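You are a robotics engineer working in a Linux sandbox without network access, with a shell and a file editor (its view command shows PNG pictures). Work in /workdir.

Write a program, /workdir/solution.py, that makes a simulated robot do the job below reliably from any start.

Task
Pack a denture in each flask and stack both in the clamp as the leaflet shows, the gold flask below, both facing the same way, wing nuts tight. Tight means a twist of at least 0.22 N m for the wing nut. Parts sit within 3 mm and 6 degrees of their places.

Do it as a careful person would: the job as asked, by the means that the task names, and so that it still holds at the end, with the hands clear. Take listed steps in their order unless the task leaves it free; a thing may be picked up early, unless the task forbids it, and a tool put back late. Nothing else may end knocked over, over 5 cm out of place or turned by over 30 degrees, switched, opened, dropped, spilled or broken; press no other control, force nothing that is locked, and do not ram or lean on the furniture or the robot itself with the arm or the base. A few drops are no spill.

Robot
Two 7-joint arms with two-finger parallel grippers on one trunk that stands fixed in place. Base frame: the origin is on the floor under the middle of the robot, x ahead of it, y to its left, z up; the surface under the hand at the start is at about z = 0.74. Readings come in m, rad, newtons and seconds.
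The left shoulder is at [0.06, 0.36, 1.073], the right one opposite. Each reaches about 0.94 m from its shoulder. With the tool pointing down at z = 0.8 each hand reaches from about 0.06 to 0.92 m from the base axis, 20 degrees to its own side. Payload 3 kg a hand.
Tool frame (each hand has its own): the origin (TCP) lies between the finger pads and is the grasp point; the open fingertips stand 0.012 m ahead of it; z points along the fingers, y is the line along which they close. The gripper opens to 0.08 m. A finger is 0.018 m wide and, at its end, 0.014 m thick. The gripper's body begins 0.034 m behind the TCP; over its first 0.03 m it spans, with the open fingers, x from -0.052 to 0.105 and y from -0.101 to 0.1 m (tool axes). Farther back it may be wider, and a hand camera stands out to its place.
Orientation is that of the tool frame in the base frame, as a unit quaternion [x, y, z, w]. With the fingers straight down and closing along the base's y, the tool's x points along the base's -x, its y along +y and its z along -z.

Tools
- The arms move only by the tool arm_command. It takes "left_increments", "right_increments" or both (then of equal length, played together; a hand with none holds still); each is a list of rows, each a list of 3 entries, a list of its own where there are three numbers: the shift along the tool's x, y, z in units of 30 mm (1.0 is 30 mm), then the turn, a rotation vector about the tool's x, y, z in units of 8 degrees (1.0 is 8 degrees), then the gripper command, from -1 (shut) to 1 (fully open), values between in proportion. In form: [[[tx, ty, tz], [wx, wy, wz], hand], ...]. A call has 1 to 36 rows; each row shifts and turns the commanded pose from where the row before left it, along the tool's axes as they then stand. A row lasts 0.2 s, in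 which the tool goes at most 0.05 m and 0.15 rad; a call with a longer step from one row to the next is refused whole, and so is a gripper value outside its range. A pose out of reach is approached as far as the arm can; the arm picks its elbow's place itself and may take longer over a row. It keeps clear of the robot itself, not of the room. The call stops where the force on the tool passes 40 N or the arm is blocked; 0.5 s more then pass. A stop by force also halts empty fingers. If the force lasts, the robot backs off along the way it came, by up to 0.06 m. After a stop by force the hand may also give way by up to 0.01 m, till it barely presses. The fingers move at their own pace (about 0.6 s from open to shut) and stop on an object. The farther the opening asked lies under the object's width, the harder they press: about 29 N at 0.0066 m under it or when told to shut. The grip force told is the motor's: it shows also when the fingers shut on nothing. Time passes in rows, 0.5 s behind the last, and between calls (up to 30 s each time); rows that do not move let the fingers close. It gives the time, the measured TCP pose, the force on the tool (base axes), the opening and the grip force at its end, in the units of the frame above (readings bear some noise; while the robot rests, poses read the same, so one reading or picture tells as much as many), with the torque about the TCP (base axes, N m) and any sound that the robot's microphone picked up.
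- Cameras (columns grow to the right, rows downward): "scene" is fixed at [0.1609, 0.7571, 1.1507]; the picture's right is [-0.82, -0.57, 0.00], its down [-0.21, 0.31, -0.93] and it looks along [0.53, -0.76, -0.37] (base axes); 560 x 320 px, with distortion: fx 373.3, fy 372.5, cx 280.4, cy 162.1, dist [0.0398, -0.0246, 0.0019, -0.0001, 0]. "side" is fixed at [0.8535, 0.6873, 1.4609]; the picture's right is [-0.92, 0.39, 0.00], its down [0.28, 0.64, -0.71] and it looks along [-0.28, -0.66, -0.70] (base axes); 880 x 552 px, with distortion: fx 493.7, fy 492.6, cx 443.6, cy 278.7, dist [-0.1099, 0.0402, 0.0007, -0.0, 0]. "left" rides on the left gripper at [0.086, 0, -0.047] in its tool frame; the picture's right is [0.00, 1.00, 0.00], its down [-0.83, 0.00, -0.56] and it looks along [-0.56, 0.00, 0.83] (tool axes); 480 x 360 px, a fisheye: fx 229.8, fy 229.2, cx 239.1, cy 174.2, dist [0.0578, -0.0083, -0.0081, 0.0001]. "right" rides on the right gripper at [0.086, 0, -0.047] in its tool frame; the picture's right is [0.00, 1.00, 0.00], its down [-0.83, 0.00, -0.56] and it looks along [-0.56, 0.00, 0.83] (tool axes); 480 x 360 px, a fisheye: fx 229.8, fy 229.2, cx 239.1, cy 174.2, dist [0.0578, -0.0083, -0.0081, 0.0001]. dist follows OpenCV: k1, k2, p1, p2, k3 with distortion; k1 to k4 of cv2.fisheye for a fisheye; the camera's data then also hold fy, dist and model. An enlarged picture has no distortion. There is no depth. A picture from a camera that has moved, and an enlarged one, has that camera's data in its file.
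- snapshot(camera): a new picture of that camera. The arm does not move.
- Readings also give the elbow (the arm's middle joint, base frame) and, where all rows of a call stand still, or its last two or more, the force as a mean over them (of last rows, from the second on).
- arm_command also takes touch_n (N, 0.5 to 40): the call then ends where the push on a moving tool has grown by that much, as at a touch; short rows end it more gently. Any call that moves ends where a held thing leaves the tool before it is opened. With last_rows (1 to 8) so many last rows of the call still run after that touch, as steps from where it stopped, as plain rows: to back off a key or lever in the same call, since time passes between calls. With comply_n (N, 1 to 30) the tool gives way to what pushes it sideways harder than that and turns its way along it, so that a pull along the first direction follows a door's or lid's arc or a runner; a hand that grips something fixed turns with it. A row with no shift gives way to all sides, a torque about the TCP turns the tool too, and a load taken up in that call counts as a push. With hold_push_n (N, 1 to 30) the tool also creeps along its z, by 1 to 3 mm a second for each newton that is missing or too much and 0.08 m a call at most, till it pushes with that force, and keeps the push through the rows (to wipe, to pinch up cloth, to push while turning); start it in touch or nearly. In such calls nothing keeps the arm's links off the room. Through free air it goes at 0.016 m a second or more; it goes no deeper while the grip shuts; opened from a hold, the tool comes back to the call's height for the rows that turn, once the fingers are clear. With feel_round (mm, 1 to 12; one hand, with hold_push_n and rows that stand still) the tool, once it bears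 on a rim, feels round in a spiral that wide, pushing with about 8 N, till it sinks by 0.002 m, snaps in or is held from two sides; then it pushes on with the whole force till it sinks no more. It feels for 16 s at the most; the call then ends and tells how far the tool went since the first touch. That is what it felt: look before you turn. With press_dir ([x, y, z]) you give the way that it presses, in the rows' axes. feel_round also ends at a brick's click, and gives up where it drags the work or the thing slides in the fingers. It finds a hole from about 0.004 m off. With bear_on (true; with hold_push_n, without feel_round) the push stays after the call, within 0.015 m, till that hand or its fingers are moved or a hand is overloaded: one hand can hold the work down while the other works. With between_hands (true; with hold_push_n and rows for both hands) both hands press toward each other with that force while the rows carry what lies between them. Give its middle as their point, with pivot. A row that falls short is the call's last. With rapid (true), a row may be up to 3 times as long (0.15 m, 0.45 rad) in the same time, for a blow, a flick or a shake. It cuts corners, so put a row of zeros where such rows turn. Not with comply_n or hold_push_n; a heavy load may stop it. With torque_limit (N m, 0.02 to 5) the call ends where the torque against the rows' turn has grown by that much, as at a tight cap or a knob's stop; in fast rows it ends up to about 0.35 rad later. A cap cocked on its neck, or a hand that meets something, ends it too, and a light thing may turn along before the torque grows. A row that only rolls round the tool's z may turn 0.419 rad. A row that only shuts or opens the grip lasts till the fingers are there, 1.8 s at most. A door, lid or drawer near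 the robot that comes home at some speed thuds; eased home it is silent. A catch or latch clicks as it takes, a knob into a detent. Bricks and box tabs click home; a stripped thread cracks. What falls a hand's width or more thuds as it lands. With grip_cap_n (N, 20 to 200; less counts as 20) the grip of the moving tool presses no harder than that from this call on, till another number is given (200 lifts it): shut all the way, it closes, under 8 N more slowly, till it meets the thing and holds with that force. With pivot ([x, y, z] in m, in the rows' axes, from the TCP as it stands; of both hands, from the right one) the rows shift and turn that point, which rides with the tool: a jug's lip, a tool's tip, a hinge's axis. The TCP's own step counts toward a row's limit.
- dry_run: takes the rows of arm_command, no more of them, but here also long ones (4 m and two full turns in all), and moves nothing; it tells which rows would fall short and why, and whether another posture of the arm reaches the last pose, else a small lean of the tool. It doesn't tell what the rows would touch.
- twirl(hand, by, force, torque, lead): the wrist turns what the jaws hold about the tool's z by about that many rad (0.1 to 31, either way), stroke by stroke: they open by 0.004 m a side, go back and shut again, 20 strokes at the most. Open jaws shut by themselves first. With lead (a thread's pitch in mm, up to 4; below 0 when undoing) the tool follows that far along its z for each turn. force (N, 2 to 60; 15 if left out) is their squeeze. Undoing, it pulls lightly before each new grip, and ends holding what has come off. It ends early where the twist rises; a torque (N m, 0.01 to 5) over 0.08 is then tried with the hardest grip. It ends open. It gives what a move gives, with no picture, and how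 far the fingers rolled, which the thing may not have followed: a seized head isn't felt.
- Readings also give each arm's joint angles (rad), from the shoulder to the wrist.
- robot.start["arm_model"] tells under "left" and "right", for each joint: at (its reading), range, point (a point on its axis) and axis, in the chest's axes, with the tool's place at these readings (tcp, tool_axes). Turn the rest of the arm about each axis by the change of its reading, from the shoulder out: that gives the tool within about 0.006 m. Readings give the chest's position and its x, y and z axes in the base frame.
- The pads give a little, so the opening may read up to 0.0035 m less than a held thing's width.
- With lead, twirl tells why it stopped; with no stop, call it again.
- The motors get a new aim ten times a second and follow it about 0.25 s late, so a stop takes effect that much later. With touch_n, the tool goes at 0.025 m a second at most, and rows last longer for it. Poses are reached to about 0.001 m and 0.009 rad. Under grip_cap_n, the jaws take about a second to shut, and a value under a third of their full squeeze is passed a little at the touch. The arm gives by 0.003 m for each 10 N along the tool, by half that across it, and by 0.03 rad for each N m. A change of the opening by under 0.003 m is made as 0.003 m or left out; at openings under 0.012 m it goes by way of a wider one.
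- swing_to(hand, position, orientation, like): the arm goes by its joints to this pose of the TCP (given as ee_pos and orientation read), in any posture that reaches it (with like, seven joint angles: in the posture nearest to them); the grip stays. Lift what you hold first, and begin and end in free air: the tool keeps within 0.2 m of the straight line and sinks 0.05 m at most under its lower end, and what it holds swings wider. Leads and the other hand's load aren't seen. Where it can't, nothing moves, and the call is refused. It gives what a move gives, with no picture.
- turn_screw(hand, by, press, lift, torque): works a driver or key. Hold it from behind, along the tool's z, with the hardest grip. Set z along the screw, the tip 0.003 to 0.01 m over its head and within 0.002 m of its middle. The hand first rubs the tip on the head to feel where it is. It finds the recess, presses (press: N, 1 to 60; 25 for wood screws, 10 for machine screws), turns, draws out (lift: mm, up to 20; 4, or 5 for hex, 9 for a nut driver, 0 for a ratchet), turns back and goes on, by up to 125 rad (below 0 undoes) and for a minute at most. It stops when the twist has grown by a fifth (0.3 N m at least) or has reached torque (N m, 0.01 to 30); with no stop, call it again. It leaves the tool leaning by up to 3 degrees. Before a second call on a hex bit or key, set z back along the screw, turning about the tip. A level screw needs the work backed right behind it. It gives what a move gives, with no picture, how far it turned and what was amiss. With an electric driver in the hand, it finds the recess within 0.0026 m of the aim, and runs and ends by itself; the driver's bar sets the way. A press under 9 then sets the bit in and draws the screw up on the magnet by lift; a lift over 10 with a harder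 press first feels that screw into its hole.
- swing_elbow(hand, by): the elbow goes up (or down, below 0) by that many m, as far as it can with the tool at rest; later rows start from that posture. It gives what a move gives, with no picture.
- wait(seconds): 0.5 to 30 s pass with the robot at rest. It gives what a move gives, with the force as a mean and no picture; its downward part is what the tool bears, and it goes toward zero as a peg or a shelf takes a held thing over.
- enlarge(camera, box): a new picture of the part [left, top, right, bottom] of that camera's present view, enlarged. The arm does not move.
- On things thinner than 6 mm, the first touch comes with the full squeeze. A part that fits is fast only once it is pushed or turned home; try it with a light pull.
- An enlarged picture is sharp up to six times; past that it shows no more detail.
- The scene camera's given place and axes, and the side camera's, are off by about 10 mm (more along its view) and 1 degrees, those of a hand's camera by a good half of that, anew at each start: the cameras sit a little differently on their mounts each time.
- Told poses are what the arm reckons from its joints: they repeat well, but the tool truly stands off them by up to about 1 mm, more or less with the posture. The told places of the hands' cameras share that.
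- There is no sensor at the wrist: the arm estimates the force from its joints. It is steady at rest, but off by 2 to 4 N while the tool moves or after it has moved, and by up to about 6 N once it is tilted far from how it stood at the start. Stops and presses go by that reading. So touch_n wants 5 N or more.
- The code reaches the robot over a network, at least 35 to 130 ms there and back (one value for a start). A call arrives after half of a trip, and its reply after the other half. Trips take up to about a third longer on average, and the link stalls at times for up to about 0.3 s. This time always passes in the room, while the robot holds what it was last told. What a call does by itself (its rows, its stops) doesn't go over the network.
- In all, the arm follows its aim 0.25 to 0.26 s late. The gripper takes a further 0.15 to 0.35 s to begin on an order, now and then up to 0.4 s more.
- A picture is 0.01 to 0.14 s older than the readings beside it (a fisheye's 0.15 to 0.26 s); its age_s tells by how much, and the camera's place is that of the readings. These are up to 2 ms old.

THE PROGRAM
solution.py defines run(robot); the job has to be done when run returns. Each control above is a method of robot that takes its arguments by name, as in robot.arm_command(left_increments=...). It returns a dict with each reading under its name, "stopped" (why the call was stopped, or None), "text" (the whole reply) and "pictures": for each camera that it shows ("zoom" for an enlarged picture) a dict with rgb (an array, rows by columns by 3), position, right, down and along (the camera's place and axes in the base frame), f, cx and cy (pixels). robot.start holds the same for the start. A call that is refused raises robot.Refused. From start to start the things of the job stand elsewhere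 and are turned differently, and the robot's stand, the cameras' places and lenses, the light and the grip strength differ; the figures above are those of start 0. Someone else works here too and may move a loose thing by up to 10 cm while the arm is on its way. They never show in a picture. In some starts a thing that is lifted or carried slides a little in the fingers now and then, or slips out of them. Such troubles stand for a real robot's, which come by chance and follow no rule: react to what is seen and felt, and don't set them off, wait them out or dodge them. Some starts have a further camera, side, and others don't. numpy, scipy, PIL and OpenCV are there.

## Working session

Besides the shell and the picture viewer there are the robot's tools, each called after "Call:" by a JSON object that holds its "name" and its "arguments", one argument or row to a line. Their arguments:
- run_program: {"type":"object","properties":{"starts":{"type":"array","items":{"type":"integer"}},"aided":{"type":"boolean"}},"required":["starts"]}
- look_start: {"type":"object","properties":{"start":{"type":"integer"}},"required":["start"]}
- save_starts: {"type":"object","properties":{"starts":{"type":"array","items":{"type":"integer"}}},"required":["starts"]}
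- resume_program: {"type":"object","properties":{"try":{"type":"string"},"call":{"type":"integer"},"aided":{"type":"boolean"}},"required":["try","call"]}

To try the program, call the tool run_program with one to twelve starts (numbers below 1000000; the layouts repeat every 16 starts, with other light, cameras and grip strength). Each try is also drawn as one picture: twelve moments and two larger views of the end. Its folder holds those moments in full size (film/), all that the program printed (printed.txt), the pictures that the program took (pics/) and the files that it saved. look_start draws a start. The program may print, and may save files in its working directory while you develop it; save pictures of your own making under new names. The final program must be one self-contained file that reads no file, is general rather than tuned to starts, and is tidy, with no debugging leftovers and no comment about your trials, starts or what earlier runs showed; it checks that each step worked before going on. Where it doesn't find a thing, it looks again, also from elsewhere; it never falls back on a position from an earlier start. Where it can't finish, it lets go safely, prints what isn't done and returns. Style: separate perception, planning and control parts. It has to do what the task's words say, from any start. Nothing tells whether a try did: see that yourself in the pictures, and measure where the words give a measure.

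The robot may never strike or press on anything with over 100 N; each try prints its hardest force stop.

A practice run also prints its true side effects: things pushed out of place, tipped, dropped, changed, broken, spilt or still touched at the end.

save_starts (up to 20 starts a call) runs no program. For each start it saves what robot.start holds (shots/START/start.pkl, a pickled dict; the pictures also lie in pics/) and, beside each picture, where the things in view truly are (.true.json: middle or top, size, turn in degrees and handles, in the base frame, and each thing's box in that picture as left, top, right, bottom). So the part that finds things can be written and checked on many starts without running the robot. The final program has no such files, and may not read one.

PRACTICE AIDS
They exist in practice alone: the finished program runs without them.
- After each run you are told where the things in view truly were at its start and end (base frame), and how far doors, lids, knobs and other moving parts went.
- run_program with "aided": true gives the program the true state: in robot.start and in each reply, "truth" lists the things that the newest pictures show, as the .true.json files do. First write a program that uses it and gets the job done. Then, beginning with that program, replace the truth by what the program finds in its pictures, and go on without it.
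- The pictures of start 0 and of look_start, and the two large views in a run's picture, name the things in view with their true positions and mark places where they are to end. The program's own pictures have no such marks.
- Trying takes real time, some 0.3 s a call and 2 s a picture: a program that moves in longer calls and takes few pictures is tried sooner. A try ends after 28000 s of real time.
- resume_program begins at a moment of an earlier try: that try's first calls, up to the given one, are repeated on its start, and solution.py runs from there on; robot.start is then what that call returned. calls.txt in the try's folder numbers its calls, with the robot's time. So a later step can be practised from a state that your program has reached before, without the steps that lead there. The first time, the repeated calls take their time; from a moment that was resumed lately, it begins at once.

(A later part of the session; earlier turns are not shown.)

```bash
cd /workdir; cat src/24_survey.py src/28_scene.py src/10_mesh.py
```

```text
BENCH = np.array([(0.26, -0.52), (0.98, 0.52)])      # the part of the table that is searched
CHART_CELL = 1.5 * MM
FLAT_DOUBT = [5 * MM, 5 * MM, 0.5 * MM, 0.05 * DEG, 0.05 * DEG, 5 * DEG]
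FREE_DOUBT = [4 * MM] * 3 + [15 * DEG] * 3


@dataclass(eq=False)
class Thing:
    kind: Kind
    colour: str
    pose: np.ndarray
    score: float = 0.0
    failures: tuple = ()        # poses of the tool in which it couldn't be taken

    @property
    def middle(self):
        return apply(self.pose, self.kind.mesh.middle)

    @property
    def surface(self):
        return apply(self.pose, self.kind.mesh.surface)

    @property
    def footprint(self):
        return cv2.convexHull((apply(self.pose, self.kind.mesh.corners)[:, :2] / MM).astype(np.float32))

    def overlap(self, other):
        """The share of the smaller footprint that the other one covers."""
        shared = cv2.intersectConvexConvex(self.footprint, other.footprint)[0]
        return shared / min(cv2.contourArea(self.footprint), cv2.contourArea(other.footprint))


def colour_masks(rgb):
    red, green, blue = np.moveaxis(np.log(rgb.astype(np.float32) + 8), -1, 0)
    warm, yellow = red - green, green - blue
    return {"gold": (yellow > 0.27) & (yellow > 1.5 * warm) & (warm > -0.05),
            "red": (warm > 0.25) & (warm > 2 * yellow),
            "blue": (warm + yellow < -0.22),
            "silver": (abs(warm) < 0.2) & (abs(yellow) < 0.22),
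            "any": np.ones(warm.shape, bool)}


def colour_share(kind, colour, pose, pictures):
    """The share of a part's surface that shows the colour; glare in some of the pictures is allowed for."""
    radius, height = kind.swatch
    points = apply(pose, np.c_[circle(radius), np.full(24, height)] * MM)
    shares = [0.0]
    for picture in best_views(pictures, pose[:3, 3], 0.02, 6):
        columns, rows = np.round(picture.project(points[picture.visible(points, picture.blockers)])).astype(int).T
        if len(rows) > 5:
            shares.append(colour_masks(picture.rgb[rows, columns])[colour].mean())
    return max(shares)


def best_views(pictures, point, radius, count=4):
    """A few pictures that show a place whole, from near by and from different sides."""
    rim = point + np.c_[circle(radius, count=8), np.zeros(8)]
    merits = {picture: picture.contains(picture.project(rim)).mean() - np.linalg.norm(picture.eye - point)
              for picture in pictures if picture.contains(picture.project(point))}
    chosen = []
    while merits and len(chosen) < count:
        chosen.append(max(merits, key=merits.get))
        del merits[chosen[-1]]
        for picture in merits:
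            merits[picture] -= 0.1 * (distance(picture.pose, chosen[-1].pose) < 0.07)
    return chosen


def level_maps(picture, z, cell, reach):
    """A picture's edges laid on a level over the bench: nearness maps, coverage, and the first cell's index."""
    height, width = picture.size
    frame = (picture.on_level(np.array([(0, 0), (width, 0), (width, height), (0, height)]), z)[:, :2] - BENCH[0]) / cell
    limit = ((BENCH[1] - BENCH[0]) / cell).astype(int)
    first = np.clip(frame.min(0).astype(int), 0, limit - 2)
    size = tuple(np.clip(frame.max(0).astype(int), first + 2, limit) - first)[::-1]
    places, normals, weights = (part[picture.edges[2] > 0.15] for part in picture.edges)
    points = picture.on_level(places, z)[:, :2]
    tangents = picture.on_level(places + normals @ [[0, 1], [-1, 0]], z)[:, :2] - points
    covered = cv2.fillConvexPoly(np.zeros(size, np.float32), np.round(frame - first).astype(np.int32), 1)
    maps = nearness_maps((points - BENCH[0]) / cell - first, tangents @ [[0, 1], [-1, 0]], size, reach)
    return maps, covered, first


def match_outline(maps, points, normals):
    """The mean edge nearness under an outline (in cells), for each place of its origin."""
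    height, width = maps.shape[1:]
    pad = int(abs(points).max()) + 1
    votes = np.zeros((height + 2 * pad, width + 2 * pad), np.float32)
    for (x, y), index in zip(pad - np.round(points).astype(int), direction_bins(normals)):
        votes[y:y + height, x:x + width] += maps[index]
    return votes[pad:-pad, pad:-pad] / len(points)


def peaks(values, apart, floor, count):
    """Column and row of the highest separate peaks."""
    values, found = values.copy(), []
    while len(found) < count and values.max() > floor:
        found.append(cv2.minMaxLoc(values)[3])
        cv2.circle(values, found[-1], int(apart), 0, -1)
    return np.array(found, int).reshape(-1, 2)


def flat_guesses(kind, pictures):
    """Likely poses of a part that stands on the table, from the outline of its upper face."""
    size = ((BENCH[1] - BENCH[0]) / CHART_CELL).astype(int)[::-1]
    chart, seen = np.zeros((EDGE_BINS, *size), np.float32), np.full(size, 0.1, np.float32)
    for picture in pictures:
        maps, covered, (left, top) = level_maps(picture, TABLE_Z + kind.level * MM, CHART_CELL, 3.0)
        window = np.s_[..., top:top + covered.shape[0], left:left + covered.shape[1]]
        chart[window] += maps
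        seen[window] += covered
    chart /= np.maximum(seen, 1)
    points, directions, _ = kind.mesh.edge_points(np.array([0, 0, 9.0]), 2 * MM)
    on_face = np.flatnonzero(abs(points[:, 2] - kind.level * MM) < 1.5 * MM)
    on_face = on_face[np.linspace(0, len(on_face) - 1, 48).astype(int)]
    best, best_yaw = np.zeros(size, np.float32), np.zeros(size)
    for yaw in kind.yaws(np.pi / round(kind.mesh.radius / (1.6 * MM))):
        match = match_outline(chart, apply(turn(z=yaw), points[on_face])[:, :2] / CHART_CELL,
                              apply(turn(z=yaw + np.pi / 2), directions[on_face]))
        best_yaw[match > best] = yaw
        best = np.maximum(best, match)
    return [shift(*(BENCH[0] + cell * CHART_CELL), TABLE_Z) @ turn(z=best_yaw[cell[1], cell[0]])
            for cell in peaks(best, 20, 0.3, 3 * len(kind.colours) + 2)]


def ring_spots(picture, z):
    """Places where a picture shows a washer's two rims, level or leaning, with the strength of each."""
    maps, _, first = level_maps(picture, z, MM, 2.2)
    rims = np.vstack([circle(11.7, count=24), circle(5.1, count=14)])
    best = 0
    for squash, angle in [(1, 0)] + list(itertools.product((0.85, 0.7, 0.55), np.arange(6) * np.pi / 6)):
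        spin = turn(z=angle)[:2, :2].T
        best = np.maximum(best, match_outline(maps, rims * (1, squash) @ spin, rims * (squash, 1) @ spin))
    return [(np.r_[BENCH[0] + (cell + first) * MM, z], best[cell[1], cell[0]]) for cell in peaks(best, 10, 0.45, 6)]


def colour_spots(picture, colour, z, known):
    """Places where a picture shows a small patch of the colour that no known thing accounts for."""
    mask = colour_masks(cv2.blur(picture.rgb, (3, 3)))[colour].astype(np.float32)
    for thing in known:
        if thing.colour == colour and picture.contains(picture.project(thing.middle), -150):
            hull = cv2.convexHull(np.round(picture.project(apply(thing.pose, thing.kind.mesh.corners))).astype(np.int32))
            cv2.fillConvexPoly(mask, hull, 0)
            cv2.polylines(mask, [hull], True, 0, 5)
    size = 7 * MM * picture.focal / (picture.eye[2] - z)
    patch = cv2.GaussianBlur(mask, (0, 0), size) - cv2.GaussianBlur(mask, (0, 0), 2.5 * size)
    pixels = peaks(patch, 3 * size, 0.15, 8)
    return list(zip(picture.on_level(pixels, z), patch[pixels[:, 1], pixels[:, 0]]))


def stances(kind, tilts):
    """A part's attitudes, as turns about its middle; tilts are (degrees, number of directions) pairs."""
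    turns = [turn(z=way) @ turn(x=tilt * DEG) @ turn(z=yaw - way) for tilt, count in tilts
             for way in np.arange(count) * 2 * np.pi / count for yaw in kind.yaws((15 if kind.small else 8) * DEG)]
    return [way @ shift(*-kind.mesh.middle) for way in turns]


def odd_stances(kind):
    """Ways in which a part may lean or lie."""
    if kind is NUT:
        return stances(NUT, [(22, 6)]) + [turn(z=way * DEG) @ turn(x=tilt * DEG) @ shift(*-NUT.mesh.middle)
                                          for way in range(0, 360, 15) for tilt in (105, 180)]
    tilts = {WASHER: [(20, 6), (38, 10), (55, 12), (73, 16), (90, 17)], SPRING: [(20, 6), (90, 24)], DISC: [(18, 6), (36, 10)]}
    return stances(kind, tilts.get(kind, [(13, 6), (27, 10)]))


def fit_anyhow(kind, pictures, middle, span):
    """Fit a part near a point, standing upright if that explains the pictures."""
    upright = locate(kind.mesh, pictures, [shift(*middle) @ way for way in stances(kind, [(0, 1)])], span,
                     FREE_DOUBT[:3] + [0.05 * DEG] * 2 + FREE_DOUBT[5:], tries=2)
    if upright.score > 0.8:
        return upright
    other = locate(kind.mesh, pictures, [shift(*middle) @ way for way in odd_stances(kind)], span, FREE_DOUBT, tries=4)
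    leaning = tilt_of(other.pose) > (6 if kind.small else 3.5) * DEG
    return other if other.score > upright.score + (0.03 if kind.small else 0.06) and leaning else upright


def shows_through(cover, thing, pictures):
    """How well the pictures confirm those edges of a thing that a cover would hide."""
    outlines = []
    for picture in pictures:
        outline = picture.visible_edges(thing.kind.mesh, thing.pose)
        covered = ~picture.visible(apply(thing.pose, outline[0]), apply(cover.pose, cover.kind.mesh.triangles))
        outlines.append([part[covered] for part in outline])
    return edge_score(pictures, outlines, thing.pose)


def small_fits(kind, pictures, known, z=TABLE_Z + 10 * MM):
    spots = [spot for picture in pictures for spot in
             (ring_spots(picture, z) if kind is WASHER else colour_spots(picture, kind.colours[0], z, known))]
    tried = []
    for point, _ in sorted(spots, key=lambda spot: -spot[1]):
        probe = Thing(kind, "", shift(*point))
        taken = any(probe.overlap(thing) > 0.7 for thing in known if thing.kind not in (BOARD, CLAMP, DISC))
        on_bench = (point[:2] > BENCH[0]).all() and (point[:2] < BENCH[1]).all()
        if on_bench and not taken and len(tried) < 10 and all(np.linalg.norm(point - old) > 14 * MM for old in tried):
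            tried.append(point)
            views = best_views(pictures, point, 20 * MM)
            if views:
                yield fit_anyhow(kind, views, point, [10 * MM] * 3)


def flat_fits(kind, pictures):
    for guess in flat_guesses(kind, pictures[::3] if len(pictures) > 12 else pictures):
        views = best_views(pictures, guess[:3, 3], min(kind.mesh.radius, 0.08), 3)
        if views and max(colour_share(kind, colour, guess, pictures) for colour in kind.colours) > 0.3:
            yaws = {BOARD: (0, 180), DENTURE: range(0, 360, 10)}.get(kind, (0,))
            yield locate(kind.mesh, views, [guess @ turn(z=yaw * DEG) for yaw in yaws], (5 * MM, 5 * MM, 0), FLAT_DOUBT)


def grounded(pose):
    """A pose put flat on the table if it nearly is."""
    return levelled(pose, TABLE_Z) if tilt_of(pose) < 4 * DEG and pose[2, 3] < TABLE_Z + 3 * MM else pose


def candidates(kind, pictures, known):
    """All that looks like a part of this kind."""
    for fit in small_fits(kind, pictures, known) if kind.small else flat_fits(kind, pictures):
        colour = next((colour for colour in kind.colours if colour_share(kind, colour, fit.pose, pictures) > 0.4), None)
        if colour:
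            yield Thing(kind, colour, grounded(fit.pose), fit.score)


def highest(points, cell):
    """The highest of the points in each square of a grid."""
    points = points[np.argsort(-points[:, 2], kind="stable")]
    return points[np.unique(np.round(points[:, :2] / cell) @ (1e4, 1), return_index=True)[1]]


class Scene:
    """What is known of the bench."""

    def __init__(self):
        self.clamp = None
        self.stack = []                     # parts fitted in the clamp
        self.loose = []                     # parts still to fit, and the peg board
        self.doubtful = []                  # further things that look like parts, or that were seen earlier
        self.clutter = np.zeros((0, 3))     # points on everything else

    @property
    def things(self):
        return ([self.clamp] if self.clamp else []) + self.stack + self.loose

    def move_clamp(self, pose):
        if self.clamp is None:
            self.clamp = Thing(CLAMP, "any", pose)
        change = nearest_twin(CLAMP, pose, self.clamp.pose) @ inverse(self.clamp.pose)
        for thing in [self.clamp] + self.stack:
            thing.pose = change @ thing.pose

    def read_survey(self, triples):
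        """Replace what is known of the clamp's place and the loose things by what the triples of pictures show."""
        pictures = [picture for triple in triples for picture in triple]
        earlier, self.loose, self.doubtful = self.loose, [], []
        self.read_clamp(pictures)
        for kind in KINDS:
            wanted = Counter(kind.colours) - Counter(thing.colour for thing in self.stack if thing.kind is kind)
            found = list(candidates(kind, pictures, self.things)) if wanted else []
            for thing in sorted(found, key=lambda thing: 0.2 * self.floats(thing) - thing.score):
                thing.failures = sum((old.failures for old in earlier if old.kind is kind and old.overlap(thing) > 0.3), ())
                rivals = [other for other in self.things if other.kind.small == kind.small and thing.overlap(other) > 0.6]
                if wanted[thing.colour] and thing.score > (0.35 if kind.small else 0.6) and not rivals:
                    wanted[thing.colour] -= 1
                    self.loose.append(thing)
                elif thing.score > 0.35:
                    self.doubtful.append(thing)
        self.doubtful = [thing for thing in earlier + self.doubtful if not self.accounts_for(thing)]
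        self.read_clutter(np.vstack([stereo_points(triple[0], triple[1:]) for triple in triples]))

    def accounts_for(self, thing):
        """Whether the stack, or another part of its kind, is in a thing's place."""
        return any(thing.overlap(other) > 0.6 for other in self.stack + self.loose
                   if other is not thing and (other.kind is thing.kind or other in self.stack[:1]))

    def floats(self, thing):
        """Whether a thing would rest neither on the table nor on anything known."""
        return thing.surface[:, 2].min() > TABLE_Z + 6 * MM and not any(
            thing.overlap(other) > 0.02 for other in self.things if other.kind is not thing.kind)

    def read_clamp(self, pictures):
        loaded = replace(CLAMP, screens=[triangle for thing in self.stack for triangle in
                                         apply(inverse(self.clamp.pose) @ thing.pose, thing.kind.mesh.triangles)])
        fits = [fit for fit in flat_fits(loaded, pictures) if fit.score > 0.55]
        if fits:
            self.move_clamp(grounded(max(fits, key=lambda fit: fit.score).pose))

    def read_clutter(self, points):
        """Keep the points that belong to no known thing."""
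        points = points[points[:, 2] > TABLE_Z + 6 * MM]
        if self.things:
            known = np.vstack([thing.surface for thing in self.things])
            points = points[cKDTree(known[:, :2]).query(points[:, :2])[0] > 14 * MM]
        points = highest(points, 5 * MM)
        reach = np.where(points[:, 2] > TABLE_Z + 25 * MM, 35 * MM, 12 * MM)
        self.clutter = points[cKDTree(points).query_ball_point(points, reach, return_length=True) > 3]

    def obstacles(self, *without):
        """Points on top of everything, and columns under the high ones."""
        tops = highest(np.vstack([self.clutter] + [thing.surface for thing in self.things if thing not in without]), 3 * MM)
        columns = (highest(tops, 6 * MM)[:, None] - np.outer(np.arange(1, 16), (0, 0, 0.014))).reshape(-1, 3)
        return np.vstack([tops, columns[columns[:, 2] > TABLE_Z + 0.008]])

    def blockers(self, subject, absent=None):
        """The triangles of the things that may hide the subject."""
        return [apply(thing.pose, thing.kind.mesh.triangles) for thing in self.things
                if thing not in (subject, absent) and not (subject.kind is POST and thing.kind is CLAMP)
                and np.linalg.norm(thing.middle - subject.middle) < thing.kind.mesh.radius + 0.1]

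    def riders(self, thing, share=0.02):
        """The small parts that lie over a large one by more than the share."""
        return [other for other in self.loose if other.kind.small and not thing.kind.small and other.overlap(thing) > share]


def nearest_twin(kind, pose, reference):
    """Of the poses in which a part looks the same, the one turned most like the reference."""
    angle = yaw_of(inverse(pose) @ reference)
    return pose @ turn(z=angle - wrap(angle, kind.period) if kind.period else angle)


# =============================================================================
# Shapes
# =============================================================================

def mirrored(half):
    """An anticlockwise outline from its half with positive x, listed by growing y."""
    half = np.array(half, float)
    return np.vstack([half, half[::-1] * [-1, 1]])


def clipped_box(length, width, corner):
    x, y = length / 2, width / 2
    return mirrored([(x - corner, -y), (x, corner - y), (x, y - corner), (x - corner, y)])


def circle(radius, x=0.0, y=0.0, count=24):
    angles = np.arange(count) * 2 * np.pi / count
    radius *= 1 + (np.pi / count) ** 2 / 3
    return np.stack([x + radius * np.cos(angles), y + radius * np.sin(angles)], 1)


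def inset(outline, amount):
    """An outline with each side moved inward by the amount."""
    after = unit(np.roll(outline, -1, 0) - outline) @ [[0, 1], [-1, 0]]
    before = np.roll(after, 1, 0)
    return outline + amount * (after + before) / (1 + (after * before).sum(1, keepdims=True))


def skin(rings, caps=(True, True)):
    """The faces that join rings of corners, each ring to the next."""
    faces = [np.array([low[i - 1], low[i], high[i], high[i - 1]])
             for low, high in zip(rings, rings[1:]) for i in range(len(low))]
    return faces + [rings[0][::-1]] * caps[0] + [rings[-1]] * caps[1]


def loft(outline, profile, caps=(True, True)):
    """The faces swept by an outline along a profile of (inset, height) pairs."""
    return skin([np.c_[inset(outline, amount), np.full(len(outline), z)] for amount, z in profile], caps)


class Mesh:
    """A faceted body: triangles that hide things, and edges that show in pictures. Screens only hide."""

    def __init__(self, faces, screens=()):
        faces = [np.asarray(face) * MM for face in faces]
        self.triangles = np.array([face[[0, i, i + 1]] for face in faces for i in range(1, len(face) - 1)]
                                  + list(screens))
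        edges = {}
        for face in faces:
            following = np.roll(face, -1, 0)
            normal = unit(np.cross(face, following).sum(0))
            for ends in zip(face, following):
                key = frozenset(tuple(np.round(end, 7)) for end in ends)
                edges.setdefault(key, [ends]).append(normal)
        self.ends = np.array([edge[0] for edge in edges.values()])
        self.normals = np.array([(edge[1], edge[-1]) for edge in edges.values()])
        self.bend = np.array([np.arccos(np.clip(edge[1] @ edge[2], -1, 1)) if len(edge) > 2 else np.pi / 2
                              for edge in edges.values()])
        corners = self.ends.reshape(-1, 3)
        self.corners = np.unique(np.round(corners, 5), axis=0)
        self.middle = (corners.min(0) + corners.max(0)) / 2
        self.radius = np.linalg.norm(corners - self.middle, axis=1).max()

    @cached_property
    def surface(self):
        """Points that cover the body, about 3 mm apart."""
        points = []
        for triangle in self.triangles:
            count = int(np.ptp(triangle, axis=0).max() / (2.5 * MM)) + 1
            shares = np.array([(i, j, count - i - j) for i in range(count + 1) for j in range(count + 1 - i)])
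            points.append(shares @ triangle / count)
        points = np.vstack([self.corners] + points)
        return points[np.unique(np.round(points / (3 * MM)), axis=0, return_index=True)[1]]

    def edge_points(self, eye, spacing):
        """Points on the edges that face the eye: place, direction, and whether on a contour."""
        facing = np.einsum("ekj,ej->ek", self.normals, eye - self.ends.mean(1)) > 0
        contour = facing[:, 0] != facing[:, 1]
        shown = contour | (facing.any(1) & (self.bend > 25 * DEG))
        starts, spans = self.ends[shown, 0], self.ends[shown, 1] - self.ends[shown, 0]
        lengths = np.linalg.norm(spans, axis=1)
        reach = np.cumsum(lengths)
        along = np.arange(spacing / 2, reach[-1], spacing)
        edge = np.searchsorted(reach, along)
        share = 1 - (reach[edge] - along) / lengths[edge]
        return starts[edge] + spans[edge] * share[:, None], unit(spans)[edge], contour[shown][edge]
```

```bash
cd /workdir; cat src/20_vision.py; cat dev/wrap.py
```

```text
# =============================================================================
# Perception
# =============================================================================

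EDGE_BINS = 12


def direction_bins(normals):
    return np.round(np.arctan2(normals[..., 1], normals[..., 0]) / np.pi * EDGE_BINS).astype(int) % EDGE_BINS


def nearness_maps(places, normals, size, reach):
    """For each edge direction, a map that falls from 1 on such an edge to 0 at the reach."""
    columns, rows = np.round(places).astype(int).T
    inside = (columns >= 0) & (columns < size[1]) & (rows >= 0) & (rows < size[0])
    angles = np.arctan2(normals[:, 1], normals[:, 0])
    maps = np.empty((EDGE_BINS, *size), np.float32)
    for index in range(EDGE_BINS):
        alike = inside & (abs(wrap(angles - index * np.pi / EDGE_BINS, np.pi)) < np.pi / EDGE_BINS)
        blank = np.ones(size, np.uint8)
        blank[rows[alike], columns[alike]] = 0
        maps[index] = 1 - np.minimum(cv2.distanceTransform(blank, cv2.DIST_L2, 3) / reach, 1) ** 2
    return maps


def edge_keys(places, normals, scale):
    """Edge points as vectors whose distance weighs both place and direction."""
    x, y = normals.T
    return np.c_[places, scale * (x * x - y * y), scale * 2 * x * y]


def hidden(points, triangles):
    """Which points, seen from the origin, lie behind one of the triangles."""
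    a, b, c = triangles.transpose(1, 0, 2)
    sides = np.stack([np.cross(b, c), np.cross(c, a), np.cross(a, b)])
    volumes = (sides[0] * a).sum(1)
    solid = abs(volumes) > 1e-12
    shares = (sides[:, solid] / volumes[solid, None]).astype(np.float32) @ points.T.astype(np.float32)
    behind = shares.sum(0) > 1 + 0.3 * MM / np.linalg.norm(points, axis=1)
    return ((shares.min(0) > 0) & behind).any(0)


class Picture:
    """A pinhole picture, its camera's pose, and the triangles known to block its view."""

    def __init__(self, rgb, focal, centre, pose, blockers=None):
        self.rgb, self.focal, self.centre, self.pose = rgb, focal, np.array(centre), pose
        self.blockers = np.zeros((0, 3, 3)) if blockers is None else blockers
        self.size = rgb.shape[:2]

    @property
    def eye(self):
        return self.pose[:3, 3]

    def variant(self, blockers=(), frame=np.eye(4)):
        """The same picture with more blockers, told in another frame."""
        other = Picture(self.rgb, self.focal, self.centre, inverse(frame) @ self.pose,
                        apply(inverse(frame), np.concatenate([self.blockers, *blockers])))
        other.edges = self.edges
        return other

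    def project(self, points):
        local = apply(inverse(self.pose), points)
        return self.focal * local[..., :2] / np.maximum(local[..., 2:], 1e-3) + self.centre

    def project_edges(self, points, directions):
        pixels = self.project(points)
        return pixels, unit(self.project(points + 0.1 * MM * directions) - pixels) @ [[0, 1], [-1, 0]]

    def rays(self, pixels):
        return np.c_[(pixels - self.centre) / self.focal, np.ones(len(pixels))] @ self.pose[:3, :3].T

    def on_level(self, pixels, z):
        rays = self.rays(pixels)
        return self.eye + rays * ((z - self.eye[2]) / np.minimum(rays[:, 2:], -1e-3))

    def contains(self, pixels, border=3):
        return ((pixels > border) & (pixels < np.array(self.size[::-1]) - 1 - border)).all(-1)

    def scale_at(self, point):
        """Pixels per metre at a point."""
        return self.focal / max(apply(inverse(self.pose), point)[2], 0.01)

    @cached_property
    def edges(self):
        """Sub-pixel edge points: places, normals and weights."""
        image = cv2.GaussianBlur(np.sqrt(self.rgb.astype(np.float32) + 80), (0, 0), 0.9)
        grey = image.mean(2, keepdims=True)
        image = np.dstack([grey, cv2.GaussianBlur(image - grey, (0, 0), 0.8) * 0.7])
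        gx, gy = cv2.Scharr(image, -1, 1, 0) / 32, cv2.Scharr(image, -1, 0, 1) / 32
        xx, yy, xy = (gx * gx).sum(2), (gy * gy).sum(2), (gx * gy).sum(2)
        strength = np.sqrt(np.hypot(xx - yy, 2 * xy))
        floor = max(3.0 * np.quantile(strength, 0.4), 0.025)
        strongest = cv2.dilate(strength, np.ones((9, 9), np.uint8))
        rows, columns = np.nonzero(strength > np.maximum(floor, 0.18 * strongest))
        slant, level = (cv2.GaussianBlur(part, (0, 0), 0.8)[rows, columns] for part in (2 * xy, xx - yy))
        angles = np.arctan2(slant, level) / 2
        normals = np.stack([np.cos(angles), np.sin(angles)], 1).astype(float)
        places = np.stack([columns, rows], 1).astype(float)
        here = strength[rows, columns]
        before, after = (map_coordinates(strength, (places + step * normals).T[::-1], order=1) for step in (-1, 1))
        ridge = (here > before) & (here >= after) & (2 * here - before - after > 0.1 * here) & self.contains(places)
        offset = (after - before)[ridge] / (2 * (2 * here - before - after)[ridge])
        weights = np.clip(here[ridge] / floor - 0.7, 0, 2) / 2 * np.sqrt(here / strongest[rows, columns])[ridge]
        return places[ridge] + offset[:, None] * normals[ridge], normals[ridge], weights

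    @cached_property
    def edge_tree(self):
        return cKDTree(edge_keys(*self.edges[:2], 2.5))

    @cached_property
    def edge_maps(self):
        """Nearness to edges, at half size."""
        return nearness_maps(self.edges[0] / 2, self.edges[1], (self.size[0] // 2, self.size[1] // 2), 2.5)

    def visible(self, points, triangles):
        """Which points lie in the picture and behind neither the triangles nor the blockers."""
        to_camera = inverse(self.pose)
        shown = self.contains(self.project(points))
        if shown.any():
            triangles = np.concatenate([triangles, self.blockers])
            pixels, corners = self.project(points[shown]), self.project(triangles)
            near = ((corners.max(1) >= pixels.min(0)) & (corners.min(1) <= pixels.max(0))).all(1)
            shown[shown] = ~hidden(apply(to_camera, points[shown]), apply(to_camera, triangles[near]))
        return shown

    def visible_edges(self, mesh, pose, spacing=3.0):
        """The edge points of a mesh, in its own frame, that this picture can show."""
        step = min(spacing / self.scale_at(apply(pose, mesh.middle)), mesh.radius / 8)
        points, directions, contour = mesh.edge_points(apply(inverse(pose), self.eye), step)
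        shown = self.visible(apply(pose, points), apply(pose, mesh.triangles))
        return points[shown], directions[shown], contour[shown]


@dataclass
class Fit:
    """A pose and the share of the mesh's visible edges that the pictures confirm there."""
    pose: np.ndarray
    score: float


def edge_equations(picture, outline, pose, reach):
    """Linearised distances from picture edges to the nearest model edges: matrix, gaps, weights."""
    points, directions = apply(pose, outline[0]), outline[1] @ pose[:3, :3].T
    if len(points) < 5:
        return np.zeros((0, 6)), np.zeros(0), np.zeros(0)
    pixels, normals = picture.project_edges(points, directions)
    places, seen_normals, weights = picture.edges
    near = ((places > pixels.min(0) - reach) & (places < pixels.max(0) + reach)).all(1)
    tree = cKDTree(edge_keys(pixels, normals, reach + 2))
    apart, nearest = tree.query(edge_keys(places[near], seen_normals[near], reach + 2),
                                distance_upper_bound=np.hypot(reach, 2.0))
    found = np.isfinite(apart)
    nearest = nearest[found]
    points, pixels, normals = points[nearest], pixels[nearest], normals[nearest]
    gaps = ((places[near][found] - pixels) * normals).sum(1)
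    depths = (points - picture.eye) @ picture.pose[:3, 2]
    slopes = np.c_[normals * picture.focal, -(normals * (pixels - picture.centre)).sum(1)] / depths[:, None]
    slopes = slopes @ picture.pose[:3, :3].T
    matrix = np.c_[slopes, np.cross(points - pose[:3, 3], slopes)]
    return matrix, gaps, weights[near][found] * np.maximum(1 - (gaps / reach) ** 2, 0) ** 2


def edge_score(pictures, outlines, pose):
    confirmed, total = 0.0, 5.0
    for picture, (points, directions, contour) in zip(pictures, outlines):
        if len(points):
            pixels, normals = picture.project_edges(apply(pose, points), directions @ pose[:3, :3].T)
            apart = picture.edge_tree.query(edge_keys(pixels, normals, 2.5), distance_upper_bound=3.0)[0]
            weights = np.where(contour, 1.0, 0.4)
            confirmed += weights @ np.clip((2.6 - apart) / 1.2, 0, 1)
            total += weights.sum()
    return confirmed / total


def refine(views, pose, doubt, prior=None, reaches=(6, 4, 3, 2), pivot=(0, 0, 0)):
    """Settle a body on the edges in (picture, mesh) views.

    Doubt is the prior's spread: three shifts of the body's pivot, and three turns.
    """
    prior = pose if prior is None else prior
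    pictures, radius = [picture for picture, _ in views], views[0][1].radius
    stiffness = np.diag(1 / np.asarray(doubt, float) ** 2)
    outlines, outlined_at = None, None
    for reach in reaches:
        if outlines is None or np.linalg.norm(turn_between(outlined_at, pose)) > 2 * DEG \
                or distance(outlined_at, pose) > 1 * MM:
            outlines, outlined_at = [picture.visible_edges(mesh, pose) for picture, mesh in views], pose
        for _ in range(5):
            lever = np.eye(6)
            lever[:3, 3:] = np.cross(pose[:3, :3] @ pivot, np.eye(3))
            normal = lever.T @ stiffness @ lever
            pull = lever.T @ stiffness @ np.r_[apply(prior, pivot) - apply(pose, pivot), turn_between(pose, prior)]
            for picture, outline in zip(pictures, outlines):
                matrix, gaps, weights = edge_equations(picture, outline, pose, reach)
                normal += 0.1 * (matrix.T * weights) @ matrix
                pull += 0.1 * (matrix.T * weights) @ gaps
            step = np.linalg.solve(normal, pull)
            pose = nudged(pose, step[:3], step[3:])
            if np.linalg.norm(step[:3]) + radius * np.linalg.norm(step[3:]) < 0.02 * MM:
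                break
    return Fit(pose, edge_score(pictures, outlines, pose))


def edge_votes(picture, mesh, pose, moves):
    """How much of a mesh's outline falls on edges after each of the moves, and how much outline there is."""
    points, directions, contour = picture.visible_edges(mesh, pose, spacing=8.0)
    if len(points) < 8:
        return np.zeros(len(moves)), 0.0
    pixels, normals = picture.project_edges(apply(pose, points), directions @ pose[:3, :3].T)
    middle = apply(pose, points.mean(0))
    offsets = np.round((picture.project(middle + moves) - picture.project(middle)) / 2).astype(int)
    reach = min(abs(offsets).max(), 160)
    height, width = picture.edge_maps.shape[1:]
    votes = np.zeros((2 * reach + 1, 2 * reach + 1), np.float32)
    weights = np.where(contour, 1.0, 0.4).astype(np.float32)
    for (left, top), index, weight in zip(np.round(pixels / 2).astype(int) - reach, direction_bins(normals), weights):
        patch = picture.edge_maps[index, max(top, 0):top + len(votes), max(left, 0):left + len(votes)]
        votes[max(-top, 0):height - top, max(-left, 0):width - left] += weight * patch
    columns, rows = np.clip(offsets + reach, 0, 2 * reach).T
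    return votes[rows, columns], weights.sum()


def grid_moves(span, step, axes=np.eye(3)):
    """Moves that fill a box of the given half sides along the axes (rows)."""
    counts = np.round(np.array(span) / step).astype(int)
    return np.mgrid[tuple(slice(-n, n + 1) for n in counts)].reshape(len(counts), -1).T * step @ axes


def slide(views, pose, moves):
    """The move after which a body matches the (picture, mesh) views best."""
    votes, totals = zip(*(edge_votes(picture, mesh, pose, moves) for picture, mesh in views))
    shares = sum(votes) / (sum(totals) + 3) - 2 * np.linalg.norm(moves, axis=1)
    return Fit(nudged(pose, moves[shares.argmax()]), shares.max())


def locate(mesh, pictures, guesses, span, doubt, tries=3, pivot=None):
    """The best fit of a mesh within the span (half sides of a box) of any of the guessed poses.

    With a pivot, the doubt is reckoned from the guess rather than from where the search ends.
    """
    views = [(picture, mesh) for picture in pictures]
    scale = max(picture.scale_at(guesses[0][:3, 3]) for picture in pictures)
    moves = grid_moves(span, max(2.5 / scale, max(span) / 50))
    rough = sorted(((slide(views, guess, moves), guess) for guess in guesses), key=lambda pair: -pair[0].score)
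    reaches = (12, 8, 6, 4, 3, 2)[0 if scale * mesh.radius > 150 else 2 if scale * mesh.radius > 40 else 4:]
    fits = [refine(views, fit.pose, doubt, None, reaches) if pivot is None
            else refine(views, fit.pose, doubt, guess, reaches, pivot) for fit, guess in rough[:tries]]
    return max(fits, key=lambda fit: fit.score)


def polish(mesh, pictures, pose):
    """Fit each picture by itself, keeping the attitude: the cameras' places are known to a millimetre only."""
    fits = [refine([(picture, mesh)], pose, [0.5 * MM] * 3 + [0.02 * DEG] * 3, None, (8, 5, 3, 2)) for picture in pictures]
    weights = [len(picture.visible_edges(mesh, pose)[0]) + 0.1 for picture in pictures]
    return Fit(pose_of(pose[:3, :3], np.average([fit.pose[:3, 3] for fit in fits], 0, weights)),
               np.average([fit.score for fit in fits], 0, weights))


def plainest(fits, margin=0.05):
    """The best of fits that assume more and more; each has to beat those before it by the margin."""
    return max(enumerate(fits), key=lambda entry: entry[1].score - margin * entry[0])[1]




# ---------------- dev wrapper ----------------
import pickle, io, base64, zlib, time, traceback
_G = globals()
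class _P(pickle.Pickler):
    def persistent_id(s, o):
        if isinstance(o, _Rec): return 'ROBOT'
        if isinstance(o, Kind) or (isinstance(o, type) and o.__module__ == Kind.__module__):
            return next(k for k, v in _G.items() if v is o)
def _dumps(o):
    b = io.BytesIO(); _P(b).dump(o); return b.getvalue()
def _loads(b, robot):
    u = pickle.Unpickler(io.BytesIO(b)); u.persistent_load = lambda k: robot if k == 'ROBOT' else _G[k]; return u.load()
def _v(T):
    return '[%.1f %.1f %.1f|%.1f %.1f %.1f]' % (*T[:3, 3] / MM, T[0, 2] / DEG, T[1, 2] / DEG, yaw_of(T if T[2, 2] > 0 else DOWN @ T) / DEG)
class _Rec:
    def __init__(s, robot, n=0):
        s.r = robot; s.start = robot.start; s.Refused = robot.Refused; s.n = n; s.f = open('replies.pkl', 'wb'); s.t = 0
        s.keep('start', {}, robot.start)
    def keep(s, name, kw, r):
        r = dict(r)
        r['pictures'] = {c: dict(p, rgb=cv2.imencode('.png', p['rgb'])[1]) for c, p in (r.get('pictures') or {}).items()}
        pickle.dump((s.n, name, kw, r), s.f); s.f.flush()
    def __getattr__(s, name):
        def call(**kw):
            try: r = getattr(s.r, name)(**kw)
            except s.Refused as e:
                print('  REFUSED', name, e); raise
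            s.n += 1; s.keep(name, kw, r); s.t = r.get('time', s.t)
            if r.get('stopped') and 'as much as was asked' not in r['stopped']: print('  #%d STOP %s' % (s.n, r['stopped'][:110]))
            if 'feel_round' in kw: print('  #%d FEEL' % s.n, [l for l in r['text'].split('\n') if not l.startswith(('left_', 'right_', 'chest', 'time'))])
            for word in ('sound', 'heard', 'reach', 'short', 'leant'):
                if word in r['text']: i = r['text'].index(word); print('  #%d TEXT %r' % (s.n, r['text'][max(i - 60, 0):i + 90])); break
            return r
        return call
_R = [None]; _HOOK = [None]
def _trace():
    loc = locate
    def locate_(mesh, pictures, guesses, *a, **k):
        fit = loc(mesh, pictures, guesses, *a, **k); st = [f.name for f in traceback.extract_stack()]
        if 'read_survey' not in st:
            name = next((n for n, v in _G.items() if isinstance(v, Kind) and v.mesh is mesh), '?')
            print('  #%d %s/%s %s %.2f %s d%s' % (_R[0].n, st[-3][:8], st[-2][:8], name, fit.score, _v(fit.pose), np.round((fit.pose - guesses[len(guesses) // 2])[:3, 3] / MM, 1)))
            if _HOOK[0]: _HOOK[0](_R[0].n, name, mesh, pictures, guesses, a, k, fit)
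        return fit
    _G['locate'] = locate_
    pl = plainest
    def plainest_(fits, *a):
        fit = pl(fits, *a); st = [f.name for f in traceback.extract_stack()]
        if 'read_survey' not in st: print('  #%d => %s %s %s' % (_R[0].n, st[-2][:8], ' '.join('%.2f%s' % (f.score, '*' * (f is fit)) for f in fits), _v(fit.pose)))
        return fit
    _G['plainest'] = plainest_
    def after(cls, name, text):
        f = getattr(cls, name, None)
        def g(s, *a, **k):
            r = f(s, *a, **k); _R[0].n > 30 and print('  #%d %s %s' % (_R[0].n, name, text(s, r, *a))); return r
        if f: setattr(cls, name, g)
    after(Worker, 'lower', lambda s, r, arm, *a: '%.1f F%s' % (r / MM, np.round(arm.reading('force'), 1)))
    after(Arm, 'open_to', lambda s, r, o: '%.1f gap %.1f N %.0f F%s %s' % (o / MM, s.gap / MM, s.reading('grip_force'), np.round(s.reading('force')), _v(s.tool)))
    after(Scene, 'read_survey', lambda s, r, *a: ' '.join('%s(%.0f,%.0f)%.2f' % (t.kind.name.split()[-1], *t.middle[:2] / MM, t.score) for t in s.things + s.doubtful))
    after(Job, 'stroke', lambda s, r, arm, nut, pace, tq: '%s %.1f %s' % (r, pace / DEG, _v(nut.pose)))
    tg = Job.tighten
    def tighten_(s):
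        print('STEP 19 tighten call %d t=%.0f' % (_R[0].n, _R[0].t))
        if _R[0].f: open('state_19_%d.pkl' % _R[0].n, 'wb').write(_dumps(s))
        if 19 >= _STOP: raise _Stop
        tg(s); print('DONE t=%.0f cpu=%.0f mishaps %d' % (_R[0].t, time.process_time(), open('log.txt').read().count('MISHAP')))
    Job.tighten = tighten_
    pick = Worker.pick
    def pick_(s, thing, t, *a, **k):
        print('  pick %s %s %s lean %.0f cost %.1f %s -> %s' % (thing.kind.name, _v(thing.pose), t.side, np.arccos(-t.tool[2, 2].clip(-1)) / DEG, t.cost, (t.grip.at, t.grip.direction), _v(t.held)))
        return pick(s, thing, t, *a, **k)
    Worker.pick = pick_
    Mishap.__init__ = lambda s, *a: (print('  #%d MISHAP' % _R[0].n, *a), Exception.__init__(s, *a))[1]
    fp = Job.fit_part
    def fit_part_(s, step, *a):
        k = len(s.scene.stack); print('STEP %d %s call %d t=%.0f cpu=%.0f' % (k, step.kind.name, _R[0].n, _R[0].t, time.process_time()))
        if _R[0].f: open('state_%02d_%d.pkl' % (k, _R[0].n), 'wb').write(_dumps(s))
        if k >= _STOP: raise _Stop
        return fp(s, step, *a)
    Job.fit_part = fit_part_
class _Stop(BaseException): pass
_run = run
def _resume(job): job.work()
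def run(robot):
    import sys; out = sys.stdout; sys.stdout = open('log.txt', 'w', buffering=1)
    _trace(); rec = _R[0] = _Rec(robot, _CALL)
    try:
        if _STATE:
            job = _loads(zlib.decompress(base64.b64decode(_STATE)), rec); job.steps = leaflet_steps()
            for a in job.arms.values(): a.linkage = Linkage(a.side, _MODEL)
            _resume(job)
        else: _run(rec)
    except _Stop: pass
    except Exception: print(traceback.format_exc()[-700:])
    sys.stdout = out; print(open('log.txt').read().strip().split('\n')[-1][:200])
_MODEL = {'arm_model': {'left': {'at': [0.1213, 0.13893, 0.08831, 1.96367, -0.01396, 1.03934, 0.21468], 'range': [[-2.86234, 2.86234], [-1.72788, 1.72788], [-2.86234, 2.86234], [0.10472, 3.03687], [-2.86234, 2.86234], [-0.57596, 3.12414], [-3.64774, 2.07694]], 'point': [[0.06, 0.36, 0.0], [0.06, 0.36, 0.0], [0.1034, 0.3547, 0.313], [0.1834, 0.3376, 0.3016], [0.5478, 0.2588, 0.1782], [0.5478, 0.2588, 0.1782], [0.6338, 0.24, 0.0712]], 'axis': [[0.0, 0.0, -1.0], [0.1211, 0.9926, 0.0], [-0.1375, 0.0168, -0.9904], [0.2073, 0.9782, -0.0122], [-0.8421, 0.1848, 0.5066], [0.2142, 0.9768, -0.0002], [-0.0001, 0.0002, 1.0]], 'slides': [False, False, False, False, False, False, False], 'tcp': [0.6338, 0.24, -0.0288], 'tool_axes': [[-1.0, 0.0013, -0.0001], [0.0013, 1.0, -0.0002], [0.0001, -0.0002, -1.0]]}, 'right': {'at': [0.19949, -0.1878, 0.09093, 2.33054, 0.02042, 0.99711, 0.27768], 'range': [[-2.86234, 2.86234], [-1.72788, 1.72788], [-2.86234, 2.86234], [0.10472, 3.03687], [-2.86234, 2.86234], [-0.57596, 3.12414], [-3.64774, 2.07694]], 'point': [[0.06, -0.36, 0.0], [0.06, -0.36, 0.0], [0.0022, -0.3717, 0.3104], [0.0798, -0.3484, 0.3258], [0.4327, -0.246, 0.187], [0.4327, -0.246, 0.187], [0.5174, -0.2218, 0.0801]], 'axis': [[0.0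, 0.0, 1.0], [-0.1982, 0.9802, 0.0], [-0.183, -0.037, 0.9824], [-0.2848, 0.9585, -0.0169], [0.8082, 0.2305, -0.5419], [-0.2742, 0.9617, 0.0002], [0.0008, 0.0004, -1.0]], 'slides': [False, False, False, False, False, False, False], 'tcp': [0.5175, -0.2218, -0.0199], 'tool_axes': [[-1.0, -0.0001, -0.0008], [-0.0001, 1.0, 0.0004], [0.0008, 0.0004, -1.0]]}}, 'chest position': [0.0, 0.0, 1.0731]}
```

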